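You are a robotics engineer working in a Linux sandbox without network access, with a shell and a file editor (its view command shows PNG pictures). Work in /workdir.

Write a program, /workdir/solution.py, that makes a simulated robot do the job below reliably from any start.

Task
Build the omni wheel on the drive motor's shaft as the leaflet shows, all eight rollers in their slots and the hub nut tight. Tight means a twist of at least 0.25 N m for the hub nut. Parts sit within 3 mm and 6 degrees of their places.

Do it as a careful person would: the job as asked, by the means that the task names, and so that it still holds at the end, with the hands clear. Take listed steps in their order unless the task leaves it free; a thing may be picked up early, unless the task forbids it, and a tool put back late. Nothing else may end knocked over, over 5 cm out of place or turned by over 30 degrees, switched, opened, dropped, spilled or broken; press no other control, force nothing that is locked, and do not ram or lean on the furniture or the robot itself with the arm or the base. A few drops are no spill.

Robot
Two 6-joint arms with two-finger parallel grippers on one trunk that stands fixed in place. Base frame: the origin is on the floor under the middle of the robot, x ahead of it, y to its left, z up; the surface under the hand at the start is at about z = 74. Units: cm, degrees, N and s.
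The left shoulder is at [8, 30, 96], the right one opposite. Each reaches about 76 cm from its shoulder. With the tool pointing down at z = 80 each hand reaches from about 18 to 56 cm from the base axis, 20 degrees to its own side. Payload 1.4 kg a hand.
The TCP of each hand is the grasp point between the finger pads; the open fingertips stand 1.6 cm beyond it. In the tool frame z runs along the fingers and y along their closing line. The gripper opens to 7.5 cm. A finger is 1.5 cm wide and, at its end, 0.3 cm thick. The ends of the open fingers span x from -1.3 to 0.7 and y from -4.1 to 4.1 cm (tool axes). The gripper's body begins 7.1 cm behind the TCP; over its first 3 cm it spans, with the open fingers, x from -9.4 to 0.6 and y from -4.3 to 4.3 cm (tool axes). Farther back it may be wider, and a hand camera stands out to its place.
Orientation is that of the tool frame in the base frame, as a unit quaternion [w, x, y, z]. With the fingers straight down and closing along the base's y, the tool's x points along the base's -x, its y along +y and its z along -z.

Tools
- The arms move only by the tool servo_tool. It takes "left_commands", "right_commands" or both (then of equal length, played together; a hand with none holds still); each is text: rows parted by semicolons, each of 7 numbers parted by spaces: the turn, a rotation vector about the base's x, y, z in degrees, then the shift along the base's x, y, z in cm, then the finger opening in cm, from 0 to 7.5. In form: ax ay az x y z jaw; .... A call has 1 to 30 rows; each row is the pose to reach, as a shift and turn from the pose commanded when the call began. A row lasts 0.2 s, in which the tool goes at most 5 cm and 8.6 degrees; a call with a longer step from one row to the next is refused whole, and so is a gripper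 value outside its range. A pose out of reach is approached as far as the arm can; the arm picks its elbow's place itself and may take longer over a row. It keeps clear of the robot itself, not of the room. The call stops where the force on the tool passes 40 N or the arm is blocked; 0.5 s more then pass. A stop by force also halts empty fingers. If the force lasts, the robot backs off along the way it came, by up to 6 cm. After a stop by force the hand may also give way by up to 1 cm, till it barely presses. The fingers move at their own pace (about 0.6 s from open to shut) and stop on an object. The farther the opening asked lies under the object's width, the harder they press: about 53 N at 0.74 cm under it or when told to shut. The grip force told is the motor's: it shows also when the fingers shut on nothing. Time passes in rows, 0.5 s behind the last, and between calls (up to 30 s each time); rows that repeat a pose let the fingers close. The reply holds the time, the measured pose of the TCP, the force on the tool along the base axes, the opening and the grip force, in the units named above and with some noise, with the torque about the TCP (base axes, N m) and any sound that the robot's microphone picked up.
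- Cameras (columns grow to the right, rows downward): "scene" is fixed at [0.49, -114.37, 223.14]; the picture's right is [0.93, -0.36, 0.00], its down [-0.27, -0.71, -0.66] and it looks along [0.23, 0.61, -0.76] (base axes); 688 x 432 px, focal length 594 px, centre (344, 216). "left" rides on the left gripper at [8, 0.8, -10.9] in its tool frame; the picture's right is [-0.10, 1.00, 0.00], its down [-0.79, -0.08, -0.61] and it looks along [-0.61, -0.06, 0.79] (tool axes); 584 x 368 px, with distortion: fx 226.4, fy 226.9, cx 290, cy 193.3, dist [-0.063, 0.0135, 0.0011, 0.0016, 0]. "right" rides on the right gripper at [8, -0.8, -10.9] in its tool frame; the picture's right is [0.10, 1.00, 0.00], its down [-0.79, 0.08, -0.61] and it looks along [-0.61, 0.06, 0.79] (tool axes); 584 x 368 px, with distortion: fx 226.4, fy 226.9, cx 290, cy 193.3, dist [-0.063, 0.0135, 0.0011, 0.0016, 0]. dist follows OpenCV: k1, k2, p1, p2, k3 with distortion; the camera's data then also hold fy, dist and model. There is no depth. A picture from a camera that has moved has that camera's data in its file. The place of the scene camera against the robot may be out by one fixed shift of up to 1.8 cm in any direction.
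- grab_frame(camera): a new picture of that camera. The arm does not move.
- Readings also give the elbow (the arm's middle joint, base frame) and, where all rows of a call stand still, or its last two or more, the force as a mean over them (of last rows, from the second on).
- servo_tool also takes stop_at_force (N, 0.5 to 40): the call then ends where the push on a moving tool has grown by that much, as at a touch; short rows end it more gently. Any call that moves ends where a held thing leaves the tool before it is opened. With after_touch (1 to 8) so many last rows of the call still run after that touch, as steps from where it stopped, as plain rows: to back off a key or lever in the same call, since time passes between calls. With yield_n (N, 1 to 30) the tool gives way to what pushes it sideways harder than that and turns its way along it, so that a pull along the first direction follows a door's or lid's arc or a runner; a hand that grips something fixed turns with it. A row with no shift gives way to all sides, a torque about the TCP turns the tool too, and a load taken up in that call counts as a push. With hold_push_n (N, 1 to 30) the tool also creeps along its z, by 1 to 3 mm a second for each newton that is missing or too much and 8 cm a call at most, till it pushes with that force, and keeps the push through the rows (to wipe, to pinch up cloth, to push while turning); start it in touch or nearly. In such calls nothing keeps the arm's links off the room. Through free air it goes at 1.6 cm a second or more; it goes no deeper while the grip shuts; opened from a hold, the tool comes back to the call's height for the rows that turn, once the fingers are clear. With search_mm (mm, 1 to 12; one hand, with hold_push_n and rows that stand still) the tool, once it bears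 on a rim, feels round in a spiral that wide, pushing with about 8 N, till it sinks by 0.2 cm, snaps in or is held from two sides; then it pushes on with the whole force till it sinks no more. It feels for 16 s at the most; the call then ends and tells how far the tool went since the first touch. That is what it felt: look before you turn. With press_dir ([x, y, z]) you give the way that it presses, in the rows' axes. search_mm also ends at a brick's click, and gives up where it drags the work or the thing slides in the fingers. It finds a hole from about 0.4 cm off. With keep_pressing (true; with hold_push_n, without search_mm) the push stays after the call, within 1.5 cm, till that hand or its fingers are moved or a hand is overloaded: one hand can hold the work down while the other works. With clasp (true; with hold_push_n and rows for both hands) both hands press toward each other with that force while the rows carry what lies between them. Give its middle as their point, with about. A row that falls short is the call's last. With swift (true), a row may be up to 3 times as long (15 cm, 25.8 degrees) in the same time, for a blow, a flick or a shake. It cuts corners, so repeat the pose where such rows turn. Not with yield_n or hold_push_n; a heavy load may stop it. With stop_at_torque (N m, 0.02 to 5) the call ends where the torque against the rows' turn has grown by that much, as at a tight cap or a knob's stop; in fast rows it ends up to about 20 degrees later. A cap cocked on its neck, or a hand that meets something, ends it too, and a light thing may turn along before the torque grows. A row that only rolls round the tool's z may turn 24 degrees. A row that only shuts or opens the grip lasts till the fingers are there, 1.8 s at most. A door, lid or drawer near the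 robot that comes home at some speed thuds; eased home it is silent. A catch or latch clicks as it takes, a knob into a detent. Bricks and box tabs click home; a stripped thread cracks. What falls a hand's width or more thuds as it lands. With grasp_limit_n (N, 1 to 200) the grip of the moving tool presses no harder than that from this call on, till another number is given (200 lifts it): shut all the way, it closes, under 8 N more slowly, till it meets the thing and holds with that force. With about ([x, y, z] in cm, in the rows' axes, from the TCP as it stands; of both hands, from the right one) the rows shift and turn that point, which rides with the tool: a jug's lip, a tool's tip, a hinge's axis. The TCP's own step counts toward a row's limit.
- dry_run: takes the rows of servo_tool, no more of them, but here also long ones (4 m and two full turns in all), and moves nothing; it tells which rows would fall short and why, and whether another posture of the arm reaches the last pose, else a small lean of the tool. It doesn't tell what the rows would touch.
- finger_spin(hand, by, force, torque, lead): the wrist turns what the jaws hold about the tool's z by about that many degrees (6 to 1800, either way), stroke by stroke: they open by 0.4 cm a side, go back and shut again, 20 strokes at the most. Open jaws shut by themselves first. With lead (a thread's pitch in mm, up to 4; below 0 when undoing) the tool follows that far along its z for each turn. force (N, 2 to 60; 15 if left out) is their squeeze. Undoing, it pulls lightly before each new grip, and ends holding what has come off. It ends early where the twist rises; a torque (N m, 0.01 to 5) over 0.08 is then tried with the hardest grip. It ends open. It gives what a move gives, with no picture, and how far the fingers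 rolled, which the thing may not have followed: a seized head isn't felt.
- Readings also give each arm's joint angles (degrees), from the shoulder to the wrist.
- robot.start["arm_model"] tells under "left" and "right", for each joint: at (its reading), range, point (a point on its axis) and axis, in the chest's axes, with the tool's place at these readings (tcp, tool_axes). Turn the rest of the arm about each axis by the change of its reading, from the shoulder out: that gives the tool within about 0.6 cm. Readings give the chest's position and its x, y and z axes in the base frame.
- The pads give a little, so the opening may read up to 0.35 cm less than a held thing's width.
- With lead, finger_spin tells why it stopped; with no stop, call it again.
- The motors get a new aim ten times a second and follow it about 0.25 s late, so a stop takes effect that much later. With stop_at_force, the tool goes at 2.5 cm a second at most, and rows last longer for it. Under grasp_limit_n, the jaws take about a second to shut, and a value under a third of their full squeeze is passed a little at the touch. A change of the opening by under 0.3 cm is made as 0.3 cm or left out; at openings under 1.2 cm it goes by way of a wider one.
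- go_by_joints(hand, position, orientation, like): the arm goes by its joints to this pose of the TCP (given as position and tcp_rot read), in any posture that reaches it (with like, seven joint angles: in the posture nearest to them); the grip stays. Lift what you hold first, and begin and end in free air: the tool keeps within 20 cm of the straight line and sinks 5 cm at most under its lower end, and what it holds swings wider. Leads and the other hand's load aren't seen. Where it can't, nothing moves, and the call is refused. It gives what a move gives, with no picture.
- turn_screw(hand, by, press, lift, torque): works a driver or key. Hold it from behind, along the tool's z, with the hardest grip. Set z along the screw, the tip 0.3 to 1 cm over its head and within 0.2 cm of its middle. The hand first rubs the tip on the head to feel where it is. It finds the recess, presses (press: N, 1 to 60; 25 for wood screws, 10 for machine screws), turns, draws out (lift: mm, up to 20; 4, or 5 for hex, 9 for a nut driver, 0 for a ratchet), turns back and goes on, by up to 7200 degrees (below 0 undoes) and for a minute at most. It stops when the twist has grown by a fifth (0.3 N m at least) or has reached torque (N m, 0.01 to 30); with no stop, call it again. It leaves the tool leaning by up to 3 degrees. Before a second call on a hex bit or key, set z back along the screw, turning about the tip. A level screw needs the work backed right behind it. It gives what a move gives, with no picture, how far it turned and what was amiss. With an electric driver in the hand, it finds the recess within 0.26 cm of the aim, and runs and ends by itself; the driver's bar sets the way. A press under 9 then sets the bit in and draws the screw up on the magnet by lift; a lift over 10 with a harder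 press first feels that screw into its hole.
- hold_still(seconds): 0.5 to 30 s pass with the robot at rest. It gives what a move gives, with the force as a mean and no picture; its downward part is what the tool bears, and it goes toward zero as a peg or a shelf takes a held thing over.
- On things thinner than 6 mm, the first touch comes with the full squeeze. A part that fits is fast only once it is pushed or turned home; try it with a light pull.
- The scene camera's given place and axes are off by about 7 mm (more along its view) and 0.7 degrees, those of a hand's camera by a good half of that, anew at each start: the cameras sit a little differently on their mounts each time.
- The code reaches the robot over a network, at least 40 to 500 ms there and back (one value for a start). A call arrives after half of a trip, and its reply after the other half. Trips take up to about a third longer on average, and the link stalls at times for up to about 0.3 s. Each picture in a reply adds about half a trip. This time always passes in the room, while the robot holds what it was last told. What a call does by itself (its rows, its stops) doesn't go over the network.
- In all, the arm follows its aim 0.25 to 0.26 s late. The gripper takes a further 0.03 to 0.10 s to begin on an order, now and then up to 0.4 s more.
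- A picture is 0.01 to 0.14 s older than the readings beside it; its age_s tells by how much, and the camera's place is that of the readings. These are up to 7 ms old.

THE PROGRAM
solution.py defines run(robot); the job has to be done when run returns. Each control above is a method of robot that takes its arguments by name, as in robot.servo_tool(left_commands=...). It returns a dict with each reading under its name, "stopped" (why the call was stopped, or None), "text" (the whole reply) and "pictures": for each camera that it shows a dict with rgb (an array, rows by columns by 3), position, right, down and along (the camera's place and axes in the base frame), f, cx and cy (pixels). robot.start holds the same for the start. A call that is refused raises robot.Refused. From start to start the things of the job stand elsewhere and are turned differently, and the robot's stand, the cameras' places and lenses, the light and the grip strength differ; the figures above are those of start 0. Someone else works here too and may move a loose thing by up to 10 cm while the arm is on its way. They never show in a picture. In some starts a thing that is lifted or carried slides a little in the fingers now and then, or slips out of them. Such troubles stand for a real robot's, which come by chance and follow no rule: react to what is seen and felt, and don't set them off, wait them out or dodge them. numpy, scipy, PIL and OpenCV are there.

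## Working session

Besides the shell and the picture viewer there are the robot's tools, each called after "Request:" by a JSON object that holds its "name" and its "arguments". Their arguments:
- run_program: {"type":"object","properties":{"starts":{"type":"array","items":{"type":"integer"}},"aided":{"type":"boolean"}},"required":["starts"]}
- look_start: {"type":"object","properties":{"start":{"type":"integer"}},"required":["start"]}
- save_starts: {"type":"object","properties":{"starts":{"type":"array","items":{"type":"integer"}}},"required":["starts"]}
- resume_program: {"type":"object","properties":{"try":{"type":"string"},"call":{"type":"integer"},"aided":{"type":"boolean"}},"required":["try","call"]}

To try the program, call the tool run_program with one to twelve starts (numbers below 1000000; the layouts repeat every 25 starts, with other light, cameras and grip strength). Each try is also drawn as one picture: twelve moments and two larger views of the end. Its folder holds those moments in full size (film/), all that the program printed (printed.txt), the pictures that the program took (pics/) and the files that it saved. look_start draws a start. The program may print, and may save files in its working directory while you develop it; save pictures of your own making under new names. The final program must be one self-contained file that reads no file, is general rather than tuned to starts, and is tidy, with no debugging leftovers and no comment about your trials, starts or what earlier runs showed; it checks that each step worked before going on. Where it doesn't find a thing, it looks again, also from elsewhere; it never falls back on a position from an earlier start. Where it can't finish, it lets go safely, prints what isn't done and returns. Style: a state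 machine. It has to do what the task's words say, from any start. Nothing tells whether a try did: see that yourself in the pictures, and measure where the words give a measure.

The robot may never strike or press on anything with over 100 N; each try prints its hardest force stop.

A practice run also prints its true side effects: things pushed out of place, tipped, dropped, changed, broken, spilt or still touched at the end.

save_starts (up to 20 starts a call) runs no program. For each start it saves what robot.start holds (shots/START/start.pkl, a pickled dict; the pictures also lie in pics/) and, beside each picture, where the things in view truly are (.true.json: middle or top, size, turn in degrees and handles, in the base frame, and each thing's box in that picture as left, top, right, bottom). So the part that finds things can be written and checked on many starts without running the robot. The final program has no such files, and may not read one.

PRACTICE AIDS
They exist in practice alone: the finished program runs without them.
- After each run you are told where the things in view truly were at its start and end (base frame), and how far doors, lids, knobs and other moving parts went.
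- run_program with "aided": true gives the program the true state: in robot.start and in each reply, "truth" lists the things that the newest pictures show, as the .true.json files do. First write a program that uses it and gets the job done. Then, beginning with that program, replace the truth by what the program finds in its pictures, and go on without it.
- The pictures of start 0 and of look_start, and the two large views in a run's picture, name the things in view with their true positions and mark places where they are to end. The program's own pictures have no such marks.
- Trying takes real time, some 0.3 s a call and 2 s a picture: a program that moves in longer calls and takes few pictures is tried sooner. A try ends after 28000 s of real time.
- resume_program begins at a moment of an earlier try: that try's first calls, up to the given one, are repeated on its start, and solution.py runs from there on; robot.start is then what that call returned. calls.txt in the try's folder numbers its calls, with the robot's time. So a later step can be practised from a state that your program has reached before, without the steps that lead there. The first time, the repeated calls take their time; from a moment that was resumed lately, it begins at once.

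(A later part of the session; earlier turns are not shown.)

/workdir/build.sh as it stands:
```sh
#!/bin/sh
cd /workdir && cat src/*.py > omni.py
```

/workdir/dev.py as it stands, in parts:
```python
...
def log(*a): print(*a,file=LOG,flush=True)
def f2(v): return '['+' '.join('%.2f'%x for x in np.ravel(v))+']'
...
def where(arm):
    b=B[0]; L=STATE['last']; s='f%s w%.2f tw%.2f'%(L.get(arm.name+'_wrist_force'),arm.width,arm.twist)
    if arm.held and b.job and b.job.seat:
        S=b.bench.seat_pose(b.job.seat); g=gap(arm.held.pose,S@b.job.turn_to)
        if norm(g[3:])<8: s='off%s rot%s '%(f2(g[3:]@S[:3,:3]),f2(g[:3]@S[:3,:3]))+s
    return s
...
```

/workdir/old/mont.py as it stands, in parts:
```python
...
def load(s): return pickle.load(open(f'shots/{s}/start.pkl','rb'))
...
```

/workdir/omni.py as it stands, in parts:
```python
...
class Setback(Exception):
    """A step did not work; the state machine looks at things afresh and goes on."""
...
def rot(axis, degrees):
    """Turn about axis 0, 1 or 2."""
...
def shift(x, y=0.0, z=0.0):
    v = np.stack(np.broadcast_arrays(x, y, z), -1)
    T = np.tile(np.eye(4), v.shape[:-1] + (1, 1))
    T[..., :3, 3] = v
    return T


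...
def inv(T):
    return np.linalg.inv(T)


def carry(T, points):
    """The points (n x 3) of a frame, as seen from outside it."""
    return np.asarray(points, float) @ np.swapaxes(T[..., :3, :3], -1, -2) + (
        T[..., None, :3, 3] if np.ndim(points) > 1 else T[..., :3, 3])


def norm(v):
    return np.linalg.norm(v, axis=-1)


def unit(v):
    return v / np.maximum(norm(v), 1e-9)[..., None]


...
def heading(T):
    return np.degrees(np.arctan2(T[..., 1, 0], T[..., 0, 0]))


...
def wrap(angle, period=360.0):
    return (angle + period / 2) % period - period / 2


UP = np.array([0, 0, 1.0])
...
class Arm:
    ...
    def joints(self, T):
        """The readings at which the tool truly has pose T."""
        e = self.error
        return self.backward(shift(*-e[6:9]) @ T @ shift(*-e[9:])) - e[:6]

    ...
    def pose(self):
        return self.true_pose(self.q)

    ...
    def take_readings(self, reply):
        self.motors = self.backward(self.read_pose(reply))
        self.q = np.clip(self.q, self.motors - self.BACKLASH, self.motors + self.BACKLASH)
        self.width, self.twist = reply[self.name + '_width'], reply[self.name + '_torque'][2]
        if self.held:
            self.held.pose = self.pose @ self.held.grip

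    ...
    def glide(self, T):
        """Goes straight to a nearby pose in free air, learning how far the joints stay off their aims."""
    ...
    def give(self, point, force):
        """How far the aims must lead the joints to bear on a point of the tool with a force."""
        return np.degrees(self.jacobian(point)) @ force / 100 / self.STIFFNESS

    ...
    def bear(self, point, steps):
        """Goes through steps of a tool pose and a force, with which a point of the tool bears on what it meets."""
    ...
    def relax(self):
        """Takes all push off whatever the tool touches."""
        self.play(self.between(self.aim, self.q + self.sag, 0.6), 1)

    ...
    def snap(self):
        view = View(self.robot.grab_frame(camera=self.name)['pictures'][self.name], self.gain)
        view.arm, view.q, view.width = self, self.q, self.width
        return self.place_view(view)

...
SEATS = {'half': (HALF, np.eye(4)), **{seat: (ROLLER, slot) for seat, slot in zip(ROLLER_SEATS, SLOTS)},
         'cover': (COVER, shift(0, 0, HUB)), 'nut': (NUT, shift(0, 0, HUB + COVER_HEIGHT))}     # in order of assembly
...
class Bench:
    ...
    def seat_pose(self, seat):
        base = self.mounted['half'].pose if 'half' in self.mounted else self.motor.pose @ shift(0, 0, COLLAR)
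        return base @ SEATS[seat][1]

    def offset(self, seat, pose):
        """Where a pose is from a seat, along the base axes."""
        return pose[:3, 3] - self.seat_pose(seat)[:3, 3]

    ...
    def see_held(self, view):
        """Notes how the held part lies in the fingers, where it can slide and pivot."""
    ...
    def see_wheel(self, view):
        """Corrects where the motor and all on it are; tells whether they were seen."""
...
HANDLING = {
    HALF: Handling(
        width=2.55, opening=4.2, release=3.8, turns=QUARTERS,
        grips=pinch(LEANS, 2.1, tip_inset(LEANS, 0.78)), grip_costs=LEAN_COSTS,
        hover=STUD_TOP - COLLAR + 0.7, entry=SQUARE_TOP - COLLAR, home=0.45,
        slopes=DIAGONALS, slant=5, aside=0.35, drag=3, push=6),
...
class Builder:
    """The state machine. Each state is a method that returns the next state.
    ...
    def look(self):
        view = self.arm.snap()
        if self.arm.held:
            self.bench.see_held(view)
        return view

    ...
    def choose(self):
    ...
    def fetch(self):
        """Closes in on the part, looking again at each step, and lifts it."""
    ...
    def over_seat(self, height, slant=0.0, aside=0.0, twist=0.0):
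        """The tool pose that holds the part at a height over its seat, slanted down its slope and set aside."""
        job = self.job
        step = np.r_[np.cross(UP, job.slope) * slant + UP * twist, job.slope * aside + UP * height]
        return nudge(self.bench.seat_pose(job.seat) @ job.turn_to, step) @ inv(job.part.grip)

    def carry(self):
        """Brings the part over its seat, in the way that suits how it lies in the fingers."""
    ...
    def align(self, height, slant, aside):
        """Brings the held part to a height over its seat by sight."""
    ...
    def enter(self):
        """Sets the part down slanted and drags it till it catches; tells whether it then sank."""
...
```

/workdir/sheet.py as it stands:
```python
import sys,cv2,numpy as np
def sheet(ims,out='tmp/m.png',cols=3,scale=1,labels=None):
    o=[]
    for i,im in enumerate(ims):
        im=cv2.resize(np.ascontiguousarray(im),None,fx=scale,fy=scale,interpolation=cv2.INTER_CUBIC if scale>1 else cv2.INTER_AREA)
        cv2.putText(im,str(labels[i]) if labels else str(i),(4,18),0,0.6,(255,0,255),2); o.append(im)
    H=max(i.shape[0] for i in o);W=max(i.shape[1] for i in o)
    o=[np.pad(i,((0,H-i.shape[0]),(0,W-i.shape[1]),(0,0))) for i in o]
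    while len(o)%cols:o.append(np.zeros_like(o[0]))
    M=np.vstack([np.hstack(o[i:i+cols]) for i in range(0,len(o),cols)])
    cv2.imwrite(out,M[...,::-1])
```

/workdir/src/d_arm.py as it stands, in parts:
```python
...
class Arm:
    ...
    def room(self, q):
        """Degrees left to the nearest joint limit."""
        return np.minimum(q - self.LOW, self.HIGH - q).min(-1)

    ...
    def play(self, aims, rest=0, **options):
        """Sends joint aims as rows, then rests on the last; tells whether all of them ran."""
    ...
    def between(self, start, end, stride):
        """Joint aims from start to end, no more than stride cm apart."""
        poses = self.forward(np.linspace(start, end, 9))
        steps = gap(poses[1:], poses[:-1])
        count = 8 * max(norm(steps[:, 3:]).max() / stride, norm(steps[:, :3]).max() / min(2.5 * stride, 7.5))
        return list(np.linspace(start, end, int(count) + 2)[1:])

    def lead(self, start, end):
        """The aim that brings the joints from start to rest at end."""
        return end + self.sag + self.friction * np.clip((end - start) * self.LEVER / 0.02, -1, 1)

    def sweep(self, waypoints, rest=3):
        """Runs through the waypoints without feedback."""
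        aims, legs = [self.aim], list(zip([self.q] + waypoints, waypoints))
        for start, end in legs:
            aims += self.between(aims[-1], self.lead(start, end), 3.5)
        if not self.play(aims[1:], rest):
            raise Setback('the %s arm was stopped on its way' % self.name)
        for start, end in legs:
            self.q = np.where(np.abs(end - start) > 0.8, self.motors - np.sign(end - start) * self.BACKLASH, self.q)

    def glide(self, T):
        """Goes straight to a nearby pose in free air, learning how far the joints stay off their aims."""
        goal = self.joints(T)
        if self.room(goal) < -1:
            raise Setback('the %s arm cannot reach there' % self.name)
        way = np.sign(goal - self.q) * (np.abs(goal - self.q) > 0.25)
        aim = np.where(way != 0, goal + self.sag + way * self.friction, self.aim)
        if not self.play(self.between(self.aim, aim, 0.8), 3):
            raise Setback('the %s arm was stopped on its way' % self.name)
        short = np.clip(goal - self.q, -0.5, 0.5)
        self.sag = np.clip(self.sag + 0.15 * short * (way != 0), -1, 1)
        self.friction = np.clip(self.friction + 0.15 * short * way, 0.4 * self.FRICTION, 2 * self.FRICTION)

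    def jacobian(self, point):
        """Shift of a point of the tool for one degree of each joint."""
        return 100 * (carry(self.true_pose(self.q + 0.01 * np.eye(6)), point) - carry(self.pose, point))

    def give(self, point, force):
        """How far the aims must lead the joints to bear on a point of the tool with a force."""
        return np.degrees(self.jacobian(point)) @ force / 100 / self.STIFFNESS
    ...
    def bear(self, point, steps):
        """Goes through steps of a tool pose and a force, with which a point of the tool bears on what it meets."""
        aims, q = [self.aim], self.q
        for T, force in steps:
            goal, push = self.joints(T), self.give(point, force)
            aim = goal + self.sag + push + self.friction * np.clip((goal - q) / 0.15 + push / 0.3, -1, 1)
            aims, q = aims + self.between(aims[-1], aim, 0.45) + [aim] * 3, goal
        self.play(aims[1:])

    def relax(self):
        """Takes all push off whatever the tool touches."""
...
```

View /workdir/tmp/m.png

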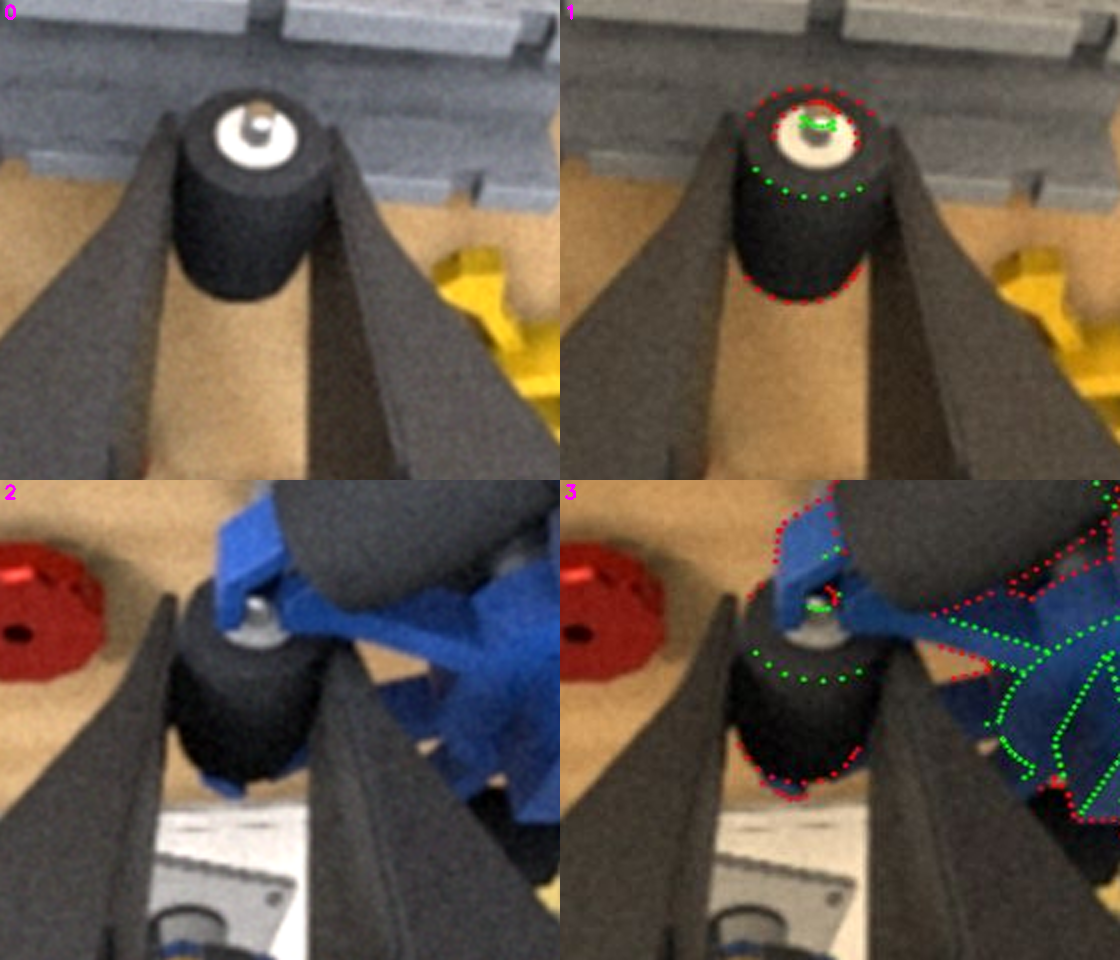

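```bash
cd /workdir && cat > tmp/bias.py <<'E'
import sys,glob,os; sys.path.insert(0,'/workdir'); os.chdir('/workdir/tmp')
from dbg import *
def restore(path):
    class U(pickle.Unpickler):
        def persistent_load(s,k): return [h for sh,h in HANDLING.items() if sh.name==k[1]][0] if isinstance(k,tuple) else getattr(omni,k)
    b=Builder.__new__(Builder); vars(b).update(U(open(path,'rb')).load()); return b
def cases(runs,kind='seat',shape='roller'):
    for run in runs:
        C=pickle.load(open(run+'/calls.pkl','rb'))
        for p in sorted(glob.glob(run+'/s*_%s.pkl'%kind)):
            b=restore(p); n=int(os.path.basename(p)[1:5])
            if not b.job or b.job.part.shape.name!=shape: continue
            arm=b.job.arm
            while True:
                n+=1
                if C[n][0]=='servo_tool': arm.take_readings(C[n][2])
                else: break
            class G:
                def grab_frame(camera,out=C[n][2]): return out
            arm.robot=G
            T=C[n][2].get('truth'); T=T['things'] if isinstance(T,dict) else T
            yield run[-10:],n,b,arm,T
def true_off(b,T):
    part=b.job.part; bench=b.bench
    H=[t for t in T if t['name']=='slotted wheel half'][0]
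    P=sorted([t for t in T if t['name']=='roller'],key=lambda t:norm(t['centre']-part.place))[0]
    h=heading(bench.mounted['half'].pose)
    S=shift(*H['centre'])@shift(0,0,-1.4)@rot(2,h+wrap(H['yaw']-h,90))@SEATS[b.job.seat][1]
    return carry(inv(S),P['centre']),P
if __name__=='__main__':
    E=[]
    for run,n,b,arm,T in cases(sorted(glob.glob('/workdir/runs/024_*'))):
        v=arm.snap(); part=arm.held; bench=b.bench
        for k in range(4): bench.see_held(v)
        bench.see_wheel(v); bench.see_wheel(v)
        S=bench.seat_pose(b.job.seat); o,P=true_off(b,T)
        e=S[:3,:3]@(carry(inv(S),part.place)-o); los=unit(part.place-v.eye)
        print(run,n,arm.name,b.job.seat,'tool',e@arm.pose[:3,:3],'depth %.2f'%(e@los),'dist %.1f'%norm(part.place-v.eye)); E.append(e@arm.pose[:3,:3])
    print(np.mean(E,0),np.std(E,0)); print(P)
E
python3 tmp/bias.py
```

```text
024_start0 100 right roller 1 tool [-0.11 -0.05  0.21] depth 0.23 dist 15.4
024_start0 141 left roller 2 tool [-0.15  0.05  0.17] depth 0.22 dist 14.6
024_start0 182 left roller 3 tool [-0.2   0.03  0.13] depth 0.22 dist 15.0
024_start0 235 left roller 5 tool [-0.15  0.01  0.27] depth 0.31 dist 14.8
024_start0 270 left roller 4 tool [-0.07 -0.04  0.18] depth 0.19 dist 14.6
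024_start0 295 right roller 6 tool [-0.12  0.03  0.26] depth 0.28 dist 15.5
024_start0 327 right roller 7 tool [-0.16 -0.05  0.3 ] depth 0.33 dist 15.4
024_start0 365 right roller 8 tool [-0.18  0.02  0.29] depth 0.34 dist 15.5
024_start0 433 right roller 8 tool [-0.17 -0.01  0.24] depth 0.30 dist 15.2
024_start1 93 left roller 1 tool [-0.07  0.02  0.05] depth 0.08 dist 14.7
024_start1 120 left roller 2 tool [0.04 0.07 0.05] depth 0.02 dist 14.6
024_start1 144 left roller 3 tool [-0.05  0.04  0.05] depth 0.07 dist 14.5
024_start1 168 left roller 4 tool [-0.03  0.02  0.04] depth 0.05 dist 14.5
024_start1 202 right roller 8 tool [-0.01  0.04  0.18] depth 0.16 dist 14.2
024_start1 237 left roller 5 tool [-0.05  0.01  0.22] depth 0.21 dist 14.7
024_start1 267 right roller 8 tool [-0.   -0.06  0.07] depth 0.05 dist 14.2
024_start1 298 right roller 6 tool [-0.02 -0.02  0.12] depth 0.11 dist 14.2
024_start1 328 right roller 7 tool [-0.07  0.05  0.22] depth 0.22 dist 14.2
024_start2 79 right roller 6 tool [-0.08  0.07  0.07] depth 0.11 dist 14.3
024_start2 111 right roller 8 tool [ 0.04 -0.05  0.08] depth 0.04 dist 14.3
024_start2 138 right roller 5 tool [-0.03  0.01  0.  ] depth 0.02 dist 14.1
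024_start2 174 right roller 7 tool [-0.02 -0.01  0.03] depth 0.04 dist 14.1
024_start2 203 left roller 1 tool [-0.    0.01  0.1 ] depth 0.08 dist 14.3
024_start2 227 left roller 2 tool [-0.02  0.04  0.17] depth 0.14 dist 14.3
024_start2 252 left roller 3 tool [0.03 0.05 0.09] depth 0.05 dist 14.2
024_start2 275 left roller 4 tool [-0.01 -0.06  0.13] depth 0.11 dist 14.2
[-0.06  0.01  0.14] [0.07 0.04 0.09]
{'name': 'roller', 'centre': [39.6, 19.3, 84.5], 'size': [4.3, 2.6, 2.6], 'yaw': -132.0, 'tilt': 22, 'foot_top_z': [82.6, 86.4]}
```

```bash
cd /workdir && cat > tmp/bias2.py <<'E'
from bias import *
class Rep:
    def __init__(s,C,n): s.C=C; s.n=n; s.Refused=RuntimeError
    def __getattr__(s,name):
        def call(**kw):
            s.n+=1; assert s.C[s.n][0]==name,(s.n,name); return s.C[s.n][2]
        return call
_h=Arm.hold
G={}
def hold(s,part,grip): G['g']=grip.copy(); _h(s,part,grip)
Arm.hold=hold
for run in sorted(glob.glob('/workdir/runs/024_*')):
    C=pickle.load(open(run+'/calls.pkl','rb')); ch=sorted(int(os.path.basename(p)[1:5]) for p in glob.glob(run+'/s*_choose.pkl'))
    for _,n,b,arm,T in cases([run]):
        m=max(c for c in ch if c<n); a=restore(run+'/s%04d_choose.pkl'%m); r=Rep(C,m)
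        for x in a.arms+[a]: x.robot=r
        try: a.choose(); a.fetch()
        except Exception as e: print('fail',e); continue
        v=arm.snap(); part=arm.held; bench=b.bench
        bench.see_wheel(v); bench.see_wheel(v)
        S=bench.seat_pose(b.job.seat); o,P=true_off(b,T); out=[]
        for k in range(4): bench.see_held(v)
        for place in((arm.pose@G['g'])[:3,3],part.place):
            e=S[:3,:3]@(carry(inv(S),place)-o); los=unit(part.place-v.eye); out.append('%s depth %.2f'%(e@arm.pose[:3,:3],e@los))
        print(run[-6:],n,arm.name,*out)
E
cd tmp && python3 bias2.py
```

```text
start0 100 right [-0.11 -0.06  0.12] depth 0.16 [-0.11 -0.05  0.21] depth 0.23
start0 141 left [-0.4   0.08  0.27] depth 0.44 [-0.15  0.05  0.17] depth 0.22
start0 182 left [-0.1   0.05 -0.12] depth -0.04 [-0.2   0.03  0.13] depth 0.22
start0 235 left [-0.1   0.02  0.21] depth 0.23 [-0.15  0.01  0.27] depth 0.30
start0 270 left [-0.23 -0.03  0.25] depth 0.33 [-0.08 -0.05  0.2 ] depth 0.21
start0 295 right [0.03 0.02 0.12] depth 0.08 [-0.12  0.03  0.26] depth 0.28
start0 327 right [-0.03 -0.06  0.2 ] depth 0.17 [-0.16 -0.05  0.3 ] depth 0.33
start0 365 right [-0.09  0.01  0.15] depth 0.18 [-0.18  0.02  0.29] depth 0.34
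start0 433 right [-0.19 -0.02  0.3 ] depth 0.36 [-0.17 -0.01  0.25] depth 0.30
start1 93 left [0.16 0.03 0.03] depth -0.08 [-0.06  0.02  0.04] depth 0.06
start1 120 left [ 0.13  0.07 -0.03] depth -0.10 [0.04 0.07 0.05] depth 0.02
start1 144 left [0.03 0.05 0.03] depth 0.01 [-0.05  0.04  0.05] depth 0.07
start1 168 left [ 0.09  0.02 -0.  ] depth -0.06 [-0.03  0.02  0.04] depth 0.05
start1 202 right [0.03 0.01 0.12] depth 0.08 [-0.01  0.04  0.18] depth 0.15
start1 237 left [-0.06  0.02  0.27] depth 0.25 [-0.05  0.01  0.22] depth 0.21
start1 267 right [ 0.1  -0.08  0.04] depth -0.03 [ 0.   -0.06  0.06] depth 0.05
start1 298 right [-0.13 -0.03  0.08] depth 0.13 [-0.02 -0.02  0.12] depth 0.11
start1 328 right [0.06 0.04 0.14] depth 0.08 [-0.06  0.05  0.21] depth 0.21
start2 79 right [0.04 0.06 0.  ] depth -0.02 [-0.08  0.07  0.07] depth 0.11
start2 111 right [ 0.1  -0.07 -0.  ] depth -0.07 [ 0.05 -0.06  0.07] depth 0.02
start2 138 right [-0.14  0.    0.06] depth 0.13 [-0.03  0.01  0.  ] depth 0.02
start2 174 right [-0.01 -0.04  0.03] depth 0.03 [-0.04 -0.01  0.05] depth 0.06
start2 203 left [ 0.14  0.02 -0.03] depth -0.11 [-0.    0.01  0.1 ] depth 0.08
start2 227 left [0.15 0.04 0.04] depth -0.07 [-0.01  0.04  0.16] depth 0.13
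start2 252 left [0.16 0.04 0.05] depth -0.06 [0.03 0.05 0.09] depth 0.04
start2 275 left [ 0.04 -0.07  0.09] depth 0.06 [-0.01 -0.06  0.13] depth 0.11
```

```bash
cd /workdir && ls runs/024_start0 | grep -v "^v" | tr '\n' ' '; cat > solution.py <<'E'
import sys; sys.path.insert(0,'/workdir')
import dev
from dev import *
def body(b):
    job=b.job; arm,way=job.arm,job.handling; job.slope=job.slopes[0]
    log('slopes',job.slopes, 'q',f2(arm.q), 'fr',f2(arm.friction),'sag',f2(arm.sag))
    drag = -np.sign(way.aside) * way.drag * job.slope
    for deep,aside in((0,-.25),(0,-.25),(.3,-.25),(.3,-.4),(.3,-.4)):
        log('TRY',deep,aside)
        b.align(way.entry + 0.65, way.slant, aside / 2)
        for step in [(b.over_seat(way.entry-deep, way.slant, aside), -1.5 * UP),
            (b.over_seat(way.entry-deep, way.slant), drag - 1.5 * UP),
            (b.over_seat(way.entry - 0.4-deep/2, way.slant / 2), 0.3 * drag - 0.5 * way.push * UP)]:
            q0=arm.q; arm.bear(job.part.grip[:3, 3],[step]); log('     goal-q0',f2(arm.joints(step[0])-q0),'push',f2(arm.give(job.part.grip[:3,3],step[1])),'moved',f2(arm.q-q0),'lead',f2(arm.aim-arm.q)); b.bench.see_wheel(b.look())
        arm.relax()
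        arm.glide(shift(0, 0, way.entry + 0.65 - b.bench.offset(job.seat, job.part.pose)[2]) @ arm.pose)
def run(robot): dev.run(robot,'/workdir/runs/024_start0/s0363_seat.pkl',body)
E
```

```text
calls.pkl calls.txt dev.txt film film.png pics printed.txt s0040_choose.pkl s0051_carry.pkl s0060_seat.pkl s0086_choose.pkl s0096_carry.pkl s0098_seat.pkl s0110_choose.pkl s0117_recover.pkl s0119_choose.pkl s0123_choose.pkl s0137_carry.pkl s0139_seat.pkl s0155_choose.pkl s0161_recover.pkl s0163_choose.pkl s0167_choose.pkl s0178_carry.pkl s0180_seat.pkl s0221_choose.pkl s0231_carry.pkl s0233_seat.pkl s0253_choose.pkl s0266_carry.pkl s0268_seat.pkl s0279_choose.pkl s0291_carry.pkl s0293_seat.pkl s0311_choose.pkl s0323_carry.pkl s0325_seat.pkl s0352_choose.pkl s0361_carry.pkl s0363_seat.pkl s0404_recover.pkl s0414_choose.pkl s0429_carry.pkl s0431_seat.pkl s0467_choose.pkl s0469_choose.pkl s0482_carry.pkl s0484_seat.pkl s0510_choose.pkl s0520_carry.pkl s0522_seat.pkl s0539_choose.pkl s0634_firm_up.pkl s0643_choose.pkl s0647_choose.pkl solution.py 
```

Request:
{"name": "resume_program", "arguments": {"try": "024_start0", "call": 363, "aided": true}}

```text
start 0: the program ran to its end; ended at 820 s after 65 calls; force stops 0; side effects: ow roller5 is still touched; picture: runs/025_start0/film.png
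truly, at the start (base frame, cm): slotted wheel half middle [33.3, 2.2, 75.4], turned 32.0 degrees; wheel cover middle [40.1, -18.3, 74.9], turned 173.0 degrees; roller middle [53.7, 25.2, 76.1], turned -68.0 degrees; roller middle [58.0, 27.0, 76.1], turned -68.0 degrees; roller middle [62.2, 28.7, 76.1], turned -68.0 degrees; roller middle [66.5, 30.5, 76.1], turned -68.0 degrees; roller middle [41.7, -32.3, 76.1], turned -110.0 degrees; roller middle [46.0, -33.9, 76.1], turned -110.0 degrees; roller middle [50.4, -35.5, 76.1], turned -110.0 degrees; roller middle [54.7, -37.1, 76.1], turned -110.0 degrees; hub nut middle [56.4, -16.0, 74.9], turned 150.0 degrees; roller cradle middle [48.2, -34.8, 75.1], turned -110.0 degrees; roller cradle middle [60.1, 27.9, 75.1], turned -68.0 degrees
truly, at the end (base frame, cm): slotted wheel half middle [49.5, -5.0, 83.2], turned -1.0 degrees; wheel cover middle [40.1, -18.3, 74.9], turned 173.0 degrees; roller middle [45.3, -0.7, 82.6], turned 43.0 degrees; roller middle [43.5, -4.8, 82.6], turned -91.0 degrees; roller middle [49.6, 1.0, 82.6], turned -1.0 degrees; roller middle [53.8, -0.8, 82.6], turned -46.0 degrees; roller middle [55.5, -5.1, 82.6], turned -91.0 degrees; roller middle [53.3, -9.9, 84.5], turned -138.0 degrees; roller middle [49.3, -11.0, 82.6], turned 179.0 degrees; roller middle [45.1, -9.1, 82.6], turned 134.0 degrees; hub nut middle [56.4, -16.0, 74.9], turned 150.0 degrees; wheel leaflet middle [78.6, -13.1, 87.3], turned -86.0 degrees; roller cradle middle [47.8, -34.7, 75.1], turned -110.0 degrees; roller cradle middle [59.4, 27.8, 75.1], turned -68.0 degrees
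half:0/0/0 roller:0/0/0 cover:0/0/0 nut:0/0/0 real 46 s
```

```bash
cd /workdir && grep -v -E "^   fit|glide|trim|relax" runs/025_start0/dev.txt | cut -c1-200
```

```text
slopes [array([-0.72, -0.69, -0.  ])] q [21.41 54.11 48.26 61.34 11.53 17.14] fr [0.56 1.39 0.73 0.81 0.76 0.68] sag [0.02 -0.30 -0.09 0.03 0.10 0.05]
TRY 0 -0.25
   truth [53.7, -9.6, 84.5] yaw -137.0 tilt 15 off[-0.17 -0.23 1.85]
   => seen off[-0.03 -0.24 1.69] rot[0.45 -6.45 -0.24] f[2.8, 0.9, 0.0] w2.42 tw0.01
   truth [53.6, -9.4, 84.6] yaw -136.0 tilt 15 off[-0.11 -0.01 1.95]
   => seen off[0.10 0.01 1.86] rot[0.46 -7.26 0.03] f[1.4, -0.1, -1.9] w2.42 tw0.01
   bear 372 off[0.00 0.07 0.85] rot[0.02 -6.31 0.04] f[-1.8, -1.4, 0.2] w2.42 tw0.00
     goal-q0 [0.24 0.74 -0.26 -0.45 -0.58 -0.11] push [0.00 0.53 0.31 0.41 -0.16 0.02] moved [0.30 1.09 0.17 -0.57 -0.84 -0.02] lead [0.52 1.27 -0.69 -0.24 -0.58 -0.50]
   truth [53.6, -9.5, 83.8] yaw -136.0 tilt 15 off[-0.18 -0.09 1.15]
   => seen off[0.06 -0.01 0.95] rot[-0.02 -6.66 0.52] f[-1.8, -1.4, 0.2] w2.42 tw0.00
   bear 374 off[-0.14 -0.03 0.84] rot[-0.00 -6.61 0.42] f[4.1, 3.0, -0.4] w2.42 tw-0.02
     goal-q0 [-0.17 -0.93 0.62 -0.33 0.31 0.02] push [-0.16 0.64 0.56 1.95 -0.60 0.02] moved [-0.10 -0.31 0.81 -0.45 0.00 0.00] lead [-0.74 -1.73 0.90 2.91 -0.16 0.22]
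   truth [53.4, -9.5, 83.5] yaw -136.0 tilt 15 off[-0.11 0.05 0.85]
   => seen off[0.06 0.04 0.74] rot[0.06 -6.93 1.89] f[4.1, 3.0, -0.4] w2.42 tw-0.02
   bear 376 off[0.00 -0.02 1.13] rot[-0.05 -3.75 1.83] f[-2.1, -1.3, 1.1] w2.42 tw0.00
     goal-q0 [0.43 3.11 -6.76 6.17 -1.17 0.00] push [-0.05 0.38 0.27 0.67 -0.22 0.01] moved [0.37 2.79 -6.62 6.73 -1.38 -0.01] lead [0.57 1.79 -0.68 1.02 -0.69 0.12]
   truth [53.3, -9.7, 84.1] yaw -137.0 tilt 14 off[-0.53 -0.02 1.35]
   => seen off[-0.31 -0.03 1.36] rot[-1.42 -2.85 -0.28] f[-2.1, -1.3, 1.1] w2.42 tw0.00
TRY 0 -0.25
   truth [53.6, -9.4, 84.4] yaw -137.0 tilt 14 off[-0.11 -0.01 1.75]
   => seen off[0.05 0.02 1.65] rot[1.55 -6.78 -0.48] f[1.7, 1.3, -0.7] w2.42 tw-0.01
   truth [53.6, -9.4, 84.7] yaw -136.0 tilt 16 off[-0.11 -0.01 2.05]
   => seen off[0.12 -0.01 1.92] rot[-0.07 -7.12 0.18] f[2.7, 1.2, 0.0] w2.42 tw-0.01
   bear 384 off[-0.04 -0.02 1.06] rot[-0.01 -6.40 -0.02] f[-0.3, 0.0, 0.4] w2.42 tw0.04
     goal-q0 [0.07 0.77 -0.14 -0.54 -0.06 -0.25] push [0.00 0.53 0.31 0.42 -0.17 0.02] moved [0.00 0.86 0.28 -0.47 -0.28 -0.11] lead [0.36 1.53 -0.22 -0.42 -0.61 -0.77]
   truth [53.6, -9.5, 84.1] yaw -136.0 tilt 16 off[-0.18 -0.09 1.45]
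   => seen off[0.02 -0.07 1.26] rot[-0.10 -6.92 -0.32] f[-0.3, 0.0, 0.4] w2.42 tw0.04
   bear 386 off[-0.19 -0.03 1.12] rot[-0.23 -6.81 -0.37] f[4.7, 2.9, -0.5] w2.42 tw-0.02
     goal-q0 [-0.04 -0.67 0.63 -0.51 0.25 -0.03] push [-0.16 0.64 0.56 1.96 -0.60 0.02] moved [0.00 -0.38 0.98 -0.54 -0.16 0.00] lead [-0.60 -1.48 0.72 2.87 -0.32 -0.07]
   truth [53.4, -9.5, 83.8] yaw -136.0 tilt 16 off[-0.11 0.05 1.15]
   => seen off[0.10 0.04 0.95] rot[-0.02 -6.60 2.10] f[4.7, 2.9, -0.5] w2.42 tw-0.02
   bear 388 off[0.01 -0.04 1.10] rot[0.11 -3.23 2.00] f[-1.9, -1.2, 0.6] w2.42 tw0.02
     goal-q0 [0.45 3.46 -6.95 6.10 -1.06 -0.05] push [-0.05 0.38 0.27 0.67 -0.22 0.01] moved [0.29 3.19 -6.82 6.80 -1.22 0.00] lead [0.66 1.73 -0.75 0.92 -0.72 -0.18]
   truth [53.3, -9.8, 84.1] yaw -136.0 tilt 14 off[-0.60 -0.09 1.35]
   => seen off[-0.32 -0.06 1.37] rot[-0.95 -2.68 -0.37] f[-1.9, -1.2, 0.6] w2.42 tw0.02
TRY 0.3 -0.25
   truth [53.5, -9.3, 84.4] yaw -136.0 tilt 15 off[-0.21 0.13 1.75]
   => seen off[0.03 0.10 1.62] rot[0.95 -7.21 0.03] f[2.7, 1.2, -0.2] w2.42 tw0.00
   truth [53.6, -9.4, 85.1] yaw -136.0 tilt 15 off[-0.21 -0.01 2.45]
   => seen off[0.04 -0.01 2.30] rot[-0.20 -6.38 -0.18] f[1.8, 0.3, -0.3] w2.42 tw-0.01
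   bear 398 off[-0.16 0.12 0.66] rot[0.02 -6.23 -0.14] f[-0.5, -0.5, 0.5] w2.42 tw0.00
     goal-q0 [-0.03 0.78 1.59 -2.86 0.43 0.07] push [0.00 0.53 0.31 0.42 -0.17 0.02] moved [0.00 0.70 2.52 -3.00 0.14 0.00] lead [-0.10 1.69 -0.25 -0.11 0.98 0.47]
   truth [53.5, -9.3, 83.6] yaw -136.0 tilt 15 off[-0.11 0.13 0.95]
   => seen off[0.08 0.11 0.83] rot[-0.03 -6.85 0.59] f[-0.5, -0.5, 0.5] w2.42 tw0.00
   bear 400 off[-0.11 0.16 0.86] rot[-0.05 -6.95 0.90] f[1.0, 1.5, -0.9] w2.42 tw-0.04
     goal-q0 [-0.15 -0.50 0.11 -0.31 0.33 0.18] push [-0.16 0.64 0.56 1.97 -0.60 0.02] moved [-0.06 -0.57 0.99 -0.44 0.13 0.34] lead [-0.73 -0.99 0.05 3.25 -0.14 0.56]
   truth [53.3, -9.4, 83.6] yaw -135.0 tilt 15 off[-0.12 0.19 0.95]
   => seen off[0.17 0.21 0.74] rot[0.17 -7.10 2.82] f[1.0, 1.5, -0.9] w2.42 tw-0.04
   bear 402 off[0.28 0.02 1.15] rot[-0.22 -4.03 2.41] f[-2.9, -1.6, 0.9] w2.42 tw0.02
     goal-q0 [0.40 3.69 -7.61 6.47 -1.28 -0.17] push [-0.05 0.39 0.28 0.69 -0.22 0.01] moved [0.41 2.97 -7.01 6.67 -1.71 -0.31] lead [0.53 2.19 -1.53 1.70 -0.47 -0.49]
   truth [53.4, -9.6, 84.1] yaw -136.0 tilt 14 off[-0.49 -0.01 1.45]
   => seen off[-0.15 0.00 1.33] rot[-0.87 -3.47 0.14] f[-2.9, -1.6, 0.9] w2.42 tw0.02
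TRY 0.3 -0.4
   truth [53.6, -9.3, 84.5] yaw -136.0 tilt 15 off[-0.14 0.06 1.85]
   => seen off[0.12 0.07 1.69] rot[0.52 -6.79 -0.22] f[1.8, 0.5, -0.1] w2.42 tw-0.01
   truth [53.6, -9.4, 84.6] yaw -136.0 tilt 15 off[-0.21 -0.01 1.95]
   => seen off[0.10 0.01 1.79] rot[0.75 -7.07 -0.50] f[0.4, 0.1, -0.6] w2.42 tw0.00
   bear 411 off[0.18 -0.00 0.86] rot[-0.22 -6.48 -0.08] f[-1.5, 0.3, 1.7] w2.42 tw-0.02
     goal-q0 [0.39 0.97 -0.10 -1.07 -0.72 0.33] push [0.00 0.53 0.32 0.42 -0.17 0.02] moved [0.42 0.99 0.23 -1.01 -1.10 0.34] lead [0.54 1.59 -0.14 -0.39 -0.48 0.71]
   truth [53.8, -9.3, 83.9] yaw -135.0 tilt 16 off[-0.00 -0.08 1.25]
   => seen off[0.30 -0.11 1.08] rot[-0.42 -6.54 0.11] f[-1.5, 0.3, 1.7] w2.42 tw-0.02
   bear 413 off[-0.18 0.03 0.78] rot[-0.20 -6.11 0.41] f[5.7, 2.4, -0.7] w2.42 tw0.00
     goal-q0 [-0.22 -0.96 1.37 -0.79 0.44 0.16] push [-0.16 0.64 0.56 1.94 -0.60 0.02] moved [-0.09 -0.51 1.53 -0.46 0.14 0.38] lead [-0.80 -1.53 0.77 2.71 0.59 0.50]
   truth [53.4, -9.4, 83.4] yaw -135.0 tilt 15 off[-0.05 0.12 0.75]
   => seen off[0.18 0.11 0.60] rot[0.02 -6.51 3.02] f[5.7, 2.4, -0.7] w2.42 tw0.00
   bear 415 off[0.24 0.04 1.13] rot[-0.21 -3.64 2.62] f[-2.3, -0.8, 1.3] w2.42 tw0.05
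     goal-q0 [0.36 3.22 -6.99 6.04 -1.18 -0.23] push [-0.05 0.39 0.27 0.68 -0.22 0.01] moved [0.43 2.61 -6.56 6.44 -1.51 -0.40] lead [0.46 2.07 -1.33 1.41 -0.58 -0.46]
   truth [53.4, -9.6, 84.1] yaw -136.0 tilt 14 off[-0.28 -0.02 1.45]
   => seen off[-0.04 0.02 1.34] rot[-0.61 -3.40 1.74] f[-2.3, -0.8, 1.3] w2.42 tw0.05
TRY 0.3 -0.4
   truth [53.5, -9.3, 84.5] yaw -138.0 tilt 15 off[-0.01 0.13 1.85]
   => seen off[0.21 0.11 1.72] rot[0.54 -7.28 -0.25] f[2.6, 1.5, -0.8] w2.42 tw0.04
   bear 421 off[0.26 -0.01 0.88] rot[0.11 -6.72 0.00] f[-3.0, -0.9, 1.1] w2.42 tw-0.03
     goal-q0 [0.14 1.12 -0.57 -0.39 -0.44 0.25] push [0.00 0.53 0.31 0.41 -0.17 0.02] moved [0.11 1.19 -0.31 -0.46 -0.55 0.33] lead [0.58 1.54 -1.13 -0.25 -0.73 0.64]
   truth [53.8, -9.4, 83.9] yaw -137.0 tilt 15 off[0.04 -0.15 1.25]
   => seen off[0.25 -0.11 1.08] rot[-0.22 -6.34 -0.91] f[-3.0, -0.9, 1.1] w2.42 tw-0.03
   bear 423 off[-0.15 -0.09 0.88] rot[-0.33 -5.88 -0.82] f[4.1, 2.2, -0.7] w2.42 tw-0.06
     goal-q0 [-0.16 -1.01 1.44 -0.67 0.18 0.09] push [-0.16 0.64 0.56 1.94 -0.59 0.03] moved [-0.06 -0.41 1.12 -0.28 -0.22 0.23] lead [-0.79 -1.66 1.24 2.71 -0.69 0.41]
   truth [53.4, -9.6, 83.5] yaw -137.0 tilt 15 off[-0.18 -0.03 0.85]
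   => seen off[0.08 -0.01 0.75] rot[-0.06 -6.39 1.01] f[4.1, 2.2, -0.7] w2.42 tw-0.06
   bear 425 off[-0.10 -0.17 1.17] rot[-0.30 -3.26 0.58] f[-3.4, -0.6, 0.5] w2.42 tw-0.03
     goal-q0 [0.40 3.08 -6.50 5.96 -1.08 -0.17] push [-0.05 0.38 0.27 0.66 -0.22 0.02] moved [0.25 2.50 -6.14 6.42 -1.52 -0.25] lead [0.67 2.05 -1.27 1.42 -0.46 -0.48]
   truth [53.3, -9.9, 84.2] yaw -138.0 tilt 14 off[-0.56 -0.18 1.55]
   => seen off[-0.34 -0.17 1.38] rot[-1.05 -2.51 -0.45] f[-3.4, -0.6, 0.5] w2.42 tw-0.03
STATS half:0/0/0 roller:0/0/0 cover:0/0/0 nut:0/0/0
friction ['[0.54 1.66 0.48 0.56 0.82 0.72]', '[0.56 1.37 0.85 1.00 0.79 0.64]'] sag ['[-0.01 -0.21 -0.10 -0.17 -0.01 -0.03]', '[0.02 -0.29 -0.49 0.26 0.13 0.06]']
```

```bash
cd /workdir && python3 - <<'E'
import re
p='src/d_arm.py'; s=open(p).read()
old=s[s.index("    def lead(self, start, end):"):s.index("    def jacobian(self, point):")]
new='''    def lead(self, start, end):
        """How far the aims must lead the joints to bring them from start to rest at end."""
        return self.sag + self.friction * np.clip((end - start) * self.LEVER / 0.02, -1, 1)

    def ramp(self, aim, start, end, lead, stride):
        """Aims that first build up the lead, so that all joints set off together, and then take them to the end."""
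        return self.between(aim, start + lead, 3.5) + self.between(start + lead, end + lead, stride)

    def sweep(self, waypoints, rest=3, **options):
        """Runs through the waypoints without feedback."""
        aims, legs = [self.aim], list(zip([self.q] + waypoints, waypoints))
        for start, end in legs:
            if np.abs(end - start).max() > 0.05:
                aims += self.ramp(aims[-1], start, end, self.lead(start, end), 3.5)
        if not self.play(aims, rest):
            raise Setback('the %s arm was stopped on its way' % self.name)
        for start, end in legs:
            self.q = np.where(np.abs(end - start) > 0.8, self.motors - np.sign(end - start) * self.BACKLASH, self.q)

    def glide(self, T):
        """Goes straight to a nearby pose in free air, learning how far the joints stay off their aims."""
        goal = self.joints(T)
        if self.room(goal) < -1:
            raise Setback('the %s arm cannot reach there' % self.name)
        way = np.sign(goal - self.q) * (np.abs(goal - self.q) > 0.25)
        lead = np.where(way != 0, self.sag + way * self.friction, self.aim - self.q)
        if not self.play(self.ramp(self.aim, self.q, np.where(way != 0, goal, self.q), lead, 0.8), 3):
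            raise Setback('the %s arm was stopped on its way' % self.name)
        short = np.clip(goal - self.q, -0.5, 0.5)
        self.sag = np.clip(self.sag + 0.15 * short * (way != 0), -1, 1)
        self.friction = np.clip(self.friction + 0.15 * short * way, 0.4 * self.FRICTION, 2 * self.FRICTION)

'''
s=s.replace(old,new).replace("def sweep(self, waypoints, rest=3, **options):","def sweep(self, waypoints, rest=3):")
old=s[s.index("            aim = goal + self.sag + push + self.friction"):s.index("        self.play(aims[1:])\n\n    def relax")]
new='''            lead = self.sag + push + self.friction * np.clip((goal - q) / 0.15 + push / 0.3, -1, 1)
            aims, q = aims + self.ramp(aims[-1], q, goal, lead, 0.3) + [goal + lead] * 2, goal
'''
s=s.replace(old,new)
open(p,'w').write(s)
E
./build.sh; cat > solution.py <<'E'
import sys; sys.path.insert(0,'/workdir')
import dev
from dev import *
def body(b):
    job=b.job; arm,way=job.arm,job.handling
    for k in range(6):
        job.slope=job.slopes[k%len(job.slopes)]
        b.align(way.entry + 0.65, way.slant, way.aside / 2)
        b.enter(); b.bench.see_wheel(b.look())
        arm.relax()
        arm.glide(shift(0, 0, way.entry + 0.65 - b.bench.offset(job.seat, job.part.pose)[2]) @ arm.pose)
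def run(robot): dev.run(robot,'/workdir/runs/024_start0/s0363_seat.pkl',body)
E
```

```text
(no output)
```

Request:
{"name": "resume_program", "arguments": {"try": "024_start0", "call": 363, "aided": true}}

```text
start 0: the program ran to its end; ended at 800 s after 46 calls; force stops 0; side effects: ow roller5 is still touched; picture: runs/026_start0/film.png
truly, at the start (base frame, cm): slotted wheel half middle [33.3, 2.2, 75.4], turned 32.0 degrees; wheel cover middle [40.1, -18.3, 74.9], turned 173.0 degrees; roller middle [53.7, 25.2, 76.1], turned -68.0 degrees; roller middle [58.0, 27.0, 76.1], turned -68.0 degrees; roller middle [62.2, 28.7, 76.1], turned -68.0 degrees; roller middle [66.5, 30.5, 76.1], turned -68.0 degrees; roller middle [41.7, -32.3, 76.1], turned -110.0 degrees; roller middle [46.0, -33.9, 76.1], turned -110.0 degrees; roller middle [50.4, -35.5, 76.1], turned -110.0 degrees; roller middle [54.7, -37.1, 76.1], turned -110.0 degrees; hub nut middle [56.4, -16.0, 74.9], turned 150.0 degrees; roller cradle middle [48.2, -34.8, 75.1], turned -110.0 degrees; roller cradle middle [60.1, 27.9, 75.1], turned -68.0 degrees
truly, at the end (base frame, cm): slotted wheel half middle [49.5, -5.0, 83.2], turned -3.0 degrees; wheel cover middle [40.1, -18.3, 74.9], turned 173.0 degrees; roller middle [45.4, -0.6, 82.6], turned 42.0 degrees; roller middle [43.5, -4.7, 82.6], turned -92.0 degrees; roller middle [49.7, 1.0, 82.6], turned -3.0 degrees; roller middle [53.9, -0.9, 82.6], turned -48.0 degrees; roller middle [55.5, -5.3, 82.6], turned -92.0 degrees; roller middle [53.5, -9.7, 84.7], turned -138.0 degrees; roller middle [49.2, -11.0, 82.6], turned 178.0 degrees; roller middle [45.0, -9.0, 82.6], turned 132.0 degrees; hub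 nut middle [56.4, -16.0, 74.9], turned 150.0 degrees; wheel leaflet middle [78.6, -13.1, 87.3], turned -86.0 degrees; roller cradle middle [47.8, -34.7, 75.1], turned -110.0 degrees; roller cradle middle [59.4, 27.8, 75.1], turned -68.0 degrees
half:0/0/0 roller:6/2/0 cover:0/0/0 nut:0/0/0 real 36 s
```

```bash
cd /workdir && grep -v -E "^   fit|trim|relax" runs/026_start0/dev.txt | cut -c1-120
```

```text
   glide 364 off[-0.13 0.10 1.69] rot[0.32 -6.45 -0.15] f[2.3, 1.1, -0.7] w2.42 tw0.01
   truth [53.5, -9.6, 84.4] yaw -137.0 tilt 15 off[-0.32 -0.09 1.75]
   => seen off[-0.11 -0.15 1.58] rot[0.51 -6.35 -0.63] f[2.3, 1.1, -0.7] w2.42 tw0.01
   glide 366 off[0.02 0.09 1.84] rot[0.35 -6.75 0.15] f[2.2, 0.3, -0.8] w2.42 tw-0.03
   truth [53.7, -9.3, 84.7] yaw -136.0 tilt 16 off[0.03 -0.01 2.05]
   => seen off[0.20 0.01 1.89] rot[0.11 -6.89 0.55] f[2.0, 1.2, -0.6] w2.42 tw-0.01
   bear 370 off[-0.17 0.01 1.11] rot[-0.20 -3.28 0.18] f[-3.4, -1.6, 1.6] w2.42 tw0.02
   ENTER False
   truth [53.4, -9.6, 84.1] yaw -136.0 tilt 14 off[-0.39 -0.02 1.45]
   => seen off[-0.15 0.03 1.36] rot[-0.72 -3.00 0.59] f[-3.4, -1.6, 1.6] w2.42 tw0.02
   glide 373 off[-0.19 0.08 1.89] rot[-0.61 -2.88 0.60] f[0.1, 0.5, -1.2] w2.42 tw0.01
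   glide 374 off[0.13 0.05 2.02] rot[0.14 -6.90 -0.11] f[2.9, 0.4, -0.1] w2.42 tw0.00
   truth [53.5, -9.4, 84.6] yaw -137.0 tilt 15 off[-0.18 0.06 1.95]
   => seen off[0.16 0.06 1.76] rot[0.65 -7.71 -0.16] f[2.9, 0.4, -0.1] w2.42 tw0.00
   bear 376 off[-0.20 0.04 1.08] rot[0.03 -3.21 -0.02] f[-2.6, -1.2, 2.1] w2.42 tw0.03
   ENTER False
   truth [53.4, -9.7, 84.1] yaw -137.0 tilt 14 off[-0.46 -0.09 1.45]
   => seen off[-0.28 -0.00 1.36] rot[-0.79 -2.87 -0.45] f[-2.6, -1.2, 2.1] w2.42 tw0.03
   glide 379 off[-0.34 0.02 1.80] rot[-0.78 -2.76 -0.35] f[0.6, -0.3, -1.7] w2.42 tw0.02
   glide 380 off[0.15 0.06 2.03] rot[-0.10 -7.05 0.19] f[0.9, 0.6, -1.0] w2.42 tw-0.02
   truth [53.6, -9.3, 84.6] yaw -136.0 tilt 15 off[-0.04 0.06 1.95]
   => seen off[0.18 0.08 1.78] rot[0.71 -7.16 0.11] f[0.9, 0.6, -1.0] w2.42 tw-0.02
   bear 382 off[-0.12 0.05 1.13] rot[-0.18 -3.20 0.01] f[-3.2, -1.8, 0.7] w2.42 tw0.02
   ENTER False
   truth [53.4, -9.6, 84.1] yaw -136.0 tilt 14 off[-0.39 -0.02 1.45]
   => seen off[-0.10 0.02 1.34] rot[-0.54 -3.24 0.58] f[-3.2, -1.8, 0.7] w2.42 tw0.02
   glide 385 off[-0.15 0.06 1.83] rot[-0.48 -3.24 0.60] f[0.3, 1.0, -2.0] w2.42 tw0.02
   glide 386 off[0.14 -0.02 2.00] rot[0.18 -7.11 0.07] f[2.9, 1.5, -0.2] w2.42 tw0.00
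   truth [53.6, -9.4, 84.6] yaw -137.0 tilt 15 off[-0.11 -0.01 1.95]
   => seen off[0.15 0.02 1.80] rot[0.67 -6.82 -0.17] f[2.9, 1.5, -0.2] w2.42 tw0.00
   bear 388 off[-0.19 0.06 1.16] rot[-0.07 -3.15 0.05] f[-2.0, -1.5, 1.0] w2.42 tw0.04
   ENTER False
   truth [53.3, -9.7, 84.2] yaw -136.0 tilt 14 off[-0.53 -0.02 1.55]
   => seen off[-0.26 0.01 1.38] rot[-0.58 -3.30 0.09] f[-2.0, -1.5, 1.0] w2.42 tw0.04
   glide 391 off[-0.39 0.06 1.94] rot[-0.55 -3.18 0.17] f[0.3, -0.2, -2.0] w2.42 tw0.01
   glide 392 off[0.04 0.01 1.93] rot[0.27 -6.63 0.24] f[2.0, 1.1, 0.3] w2.42 tw0.03
   truth [53.6, -9.4, 84.5] yaw -136.0 tilt 15 off[-0.11 -0.01 1.85]
   => seen off[0.11 0.04 1.71] rot[0.54 -6.91 0.25] f[2.0, 1.1, 0.3] w2.42 tw0.03
   truth [53.6, -9.4, 84.5] yaw -136.0 tilt 15 off[-0.11 -0.01 1.85]
   => seen off[0.08 0.02 1.75] rot[0.52 -6.65 0.16] f[1.1, 0.5, -1.4] w2.42 tw-0.01
   bear 396 off[-0.10 -0.09 0.86] rot[-0.03 -3.17 -0.04] f[-2.3, -1.4, -0.8] w2.42 tw0.00
   ENTER True
   truth [53.5, -9.6, 83.8] yaw -137.0 tilt 14 off[-0.11 -0.09 1.15]
   => seen off[0.07 -0.13 1.02] rot[-0.08 -3.27 1.27] f[-2.3, -1.4, -0.8] w2.42 tw0.00
   glide 399 off[0.14 -0.14 1.98] rot[-0.04 -3.25 1.16] f[0.3, -0.6, -1.9] w2.42 tw0.00
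   glide 400 off[0.00 0.02 2.06] rot[0.29 -7.02 -0.02] f[1.2, 0.2, -0.4] w2.42 tw0.00
   truth [53.3, -9.5, 84.7] yaw -138.0 tilt 15 off[-0.19 0.11 2.05]
   => seen off[0.01 0.09 1.89] rot[0.42 -6.97 0.36] f[1.2, 0.2, -0.4] w2.42 tw0.00
   truth [53.6, -9.5, 84.8] yaw -138.0 tilt 16 off[0.04 -0.09 2.15]
   => seen off[0.24 -0.03 1.98] rot[0.23 -7.45 0.44] f[1.4, 1.5, 0.6] w2.42 tw-0.01
   bear 406 off[0.08 -0.14 0.97] rot[-0.01 -3.75 0.15] f[-2.3, -0.6, -0.4] w2.42 tw0.02
   ENTER True
   truth [53.6, -9.7, 84.0] yaw -138.0 tilt 14 off[-0.10 -0.24 1.35]
   => seen off[0.02 -0.19 1.19] rot[-0.10 -4.05 0.03] f[-2.3, -0.6, -0.4] w2.42 tw0.02
   glide 409 off[0.08 -0.21 2.16] rot[-0.23 -4.38 0.03] f[-0.9, 0.2, -0.7] w2.42 tw-0.02
STATS half:0/0/0 roller:6/2/0 cover:0/0/0 nut:0/0/0
friction ['[0.54 1.66 0.48 0.56 0.82 0.72]', '[0.54 1.41 0.79 0.94 0.72 0.65]'] sag ['[-0.01 -0.21 -0.10 -0.17 -0.01 -0.
```

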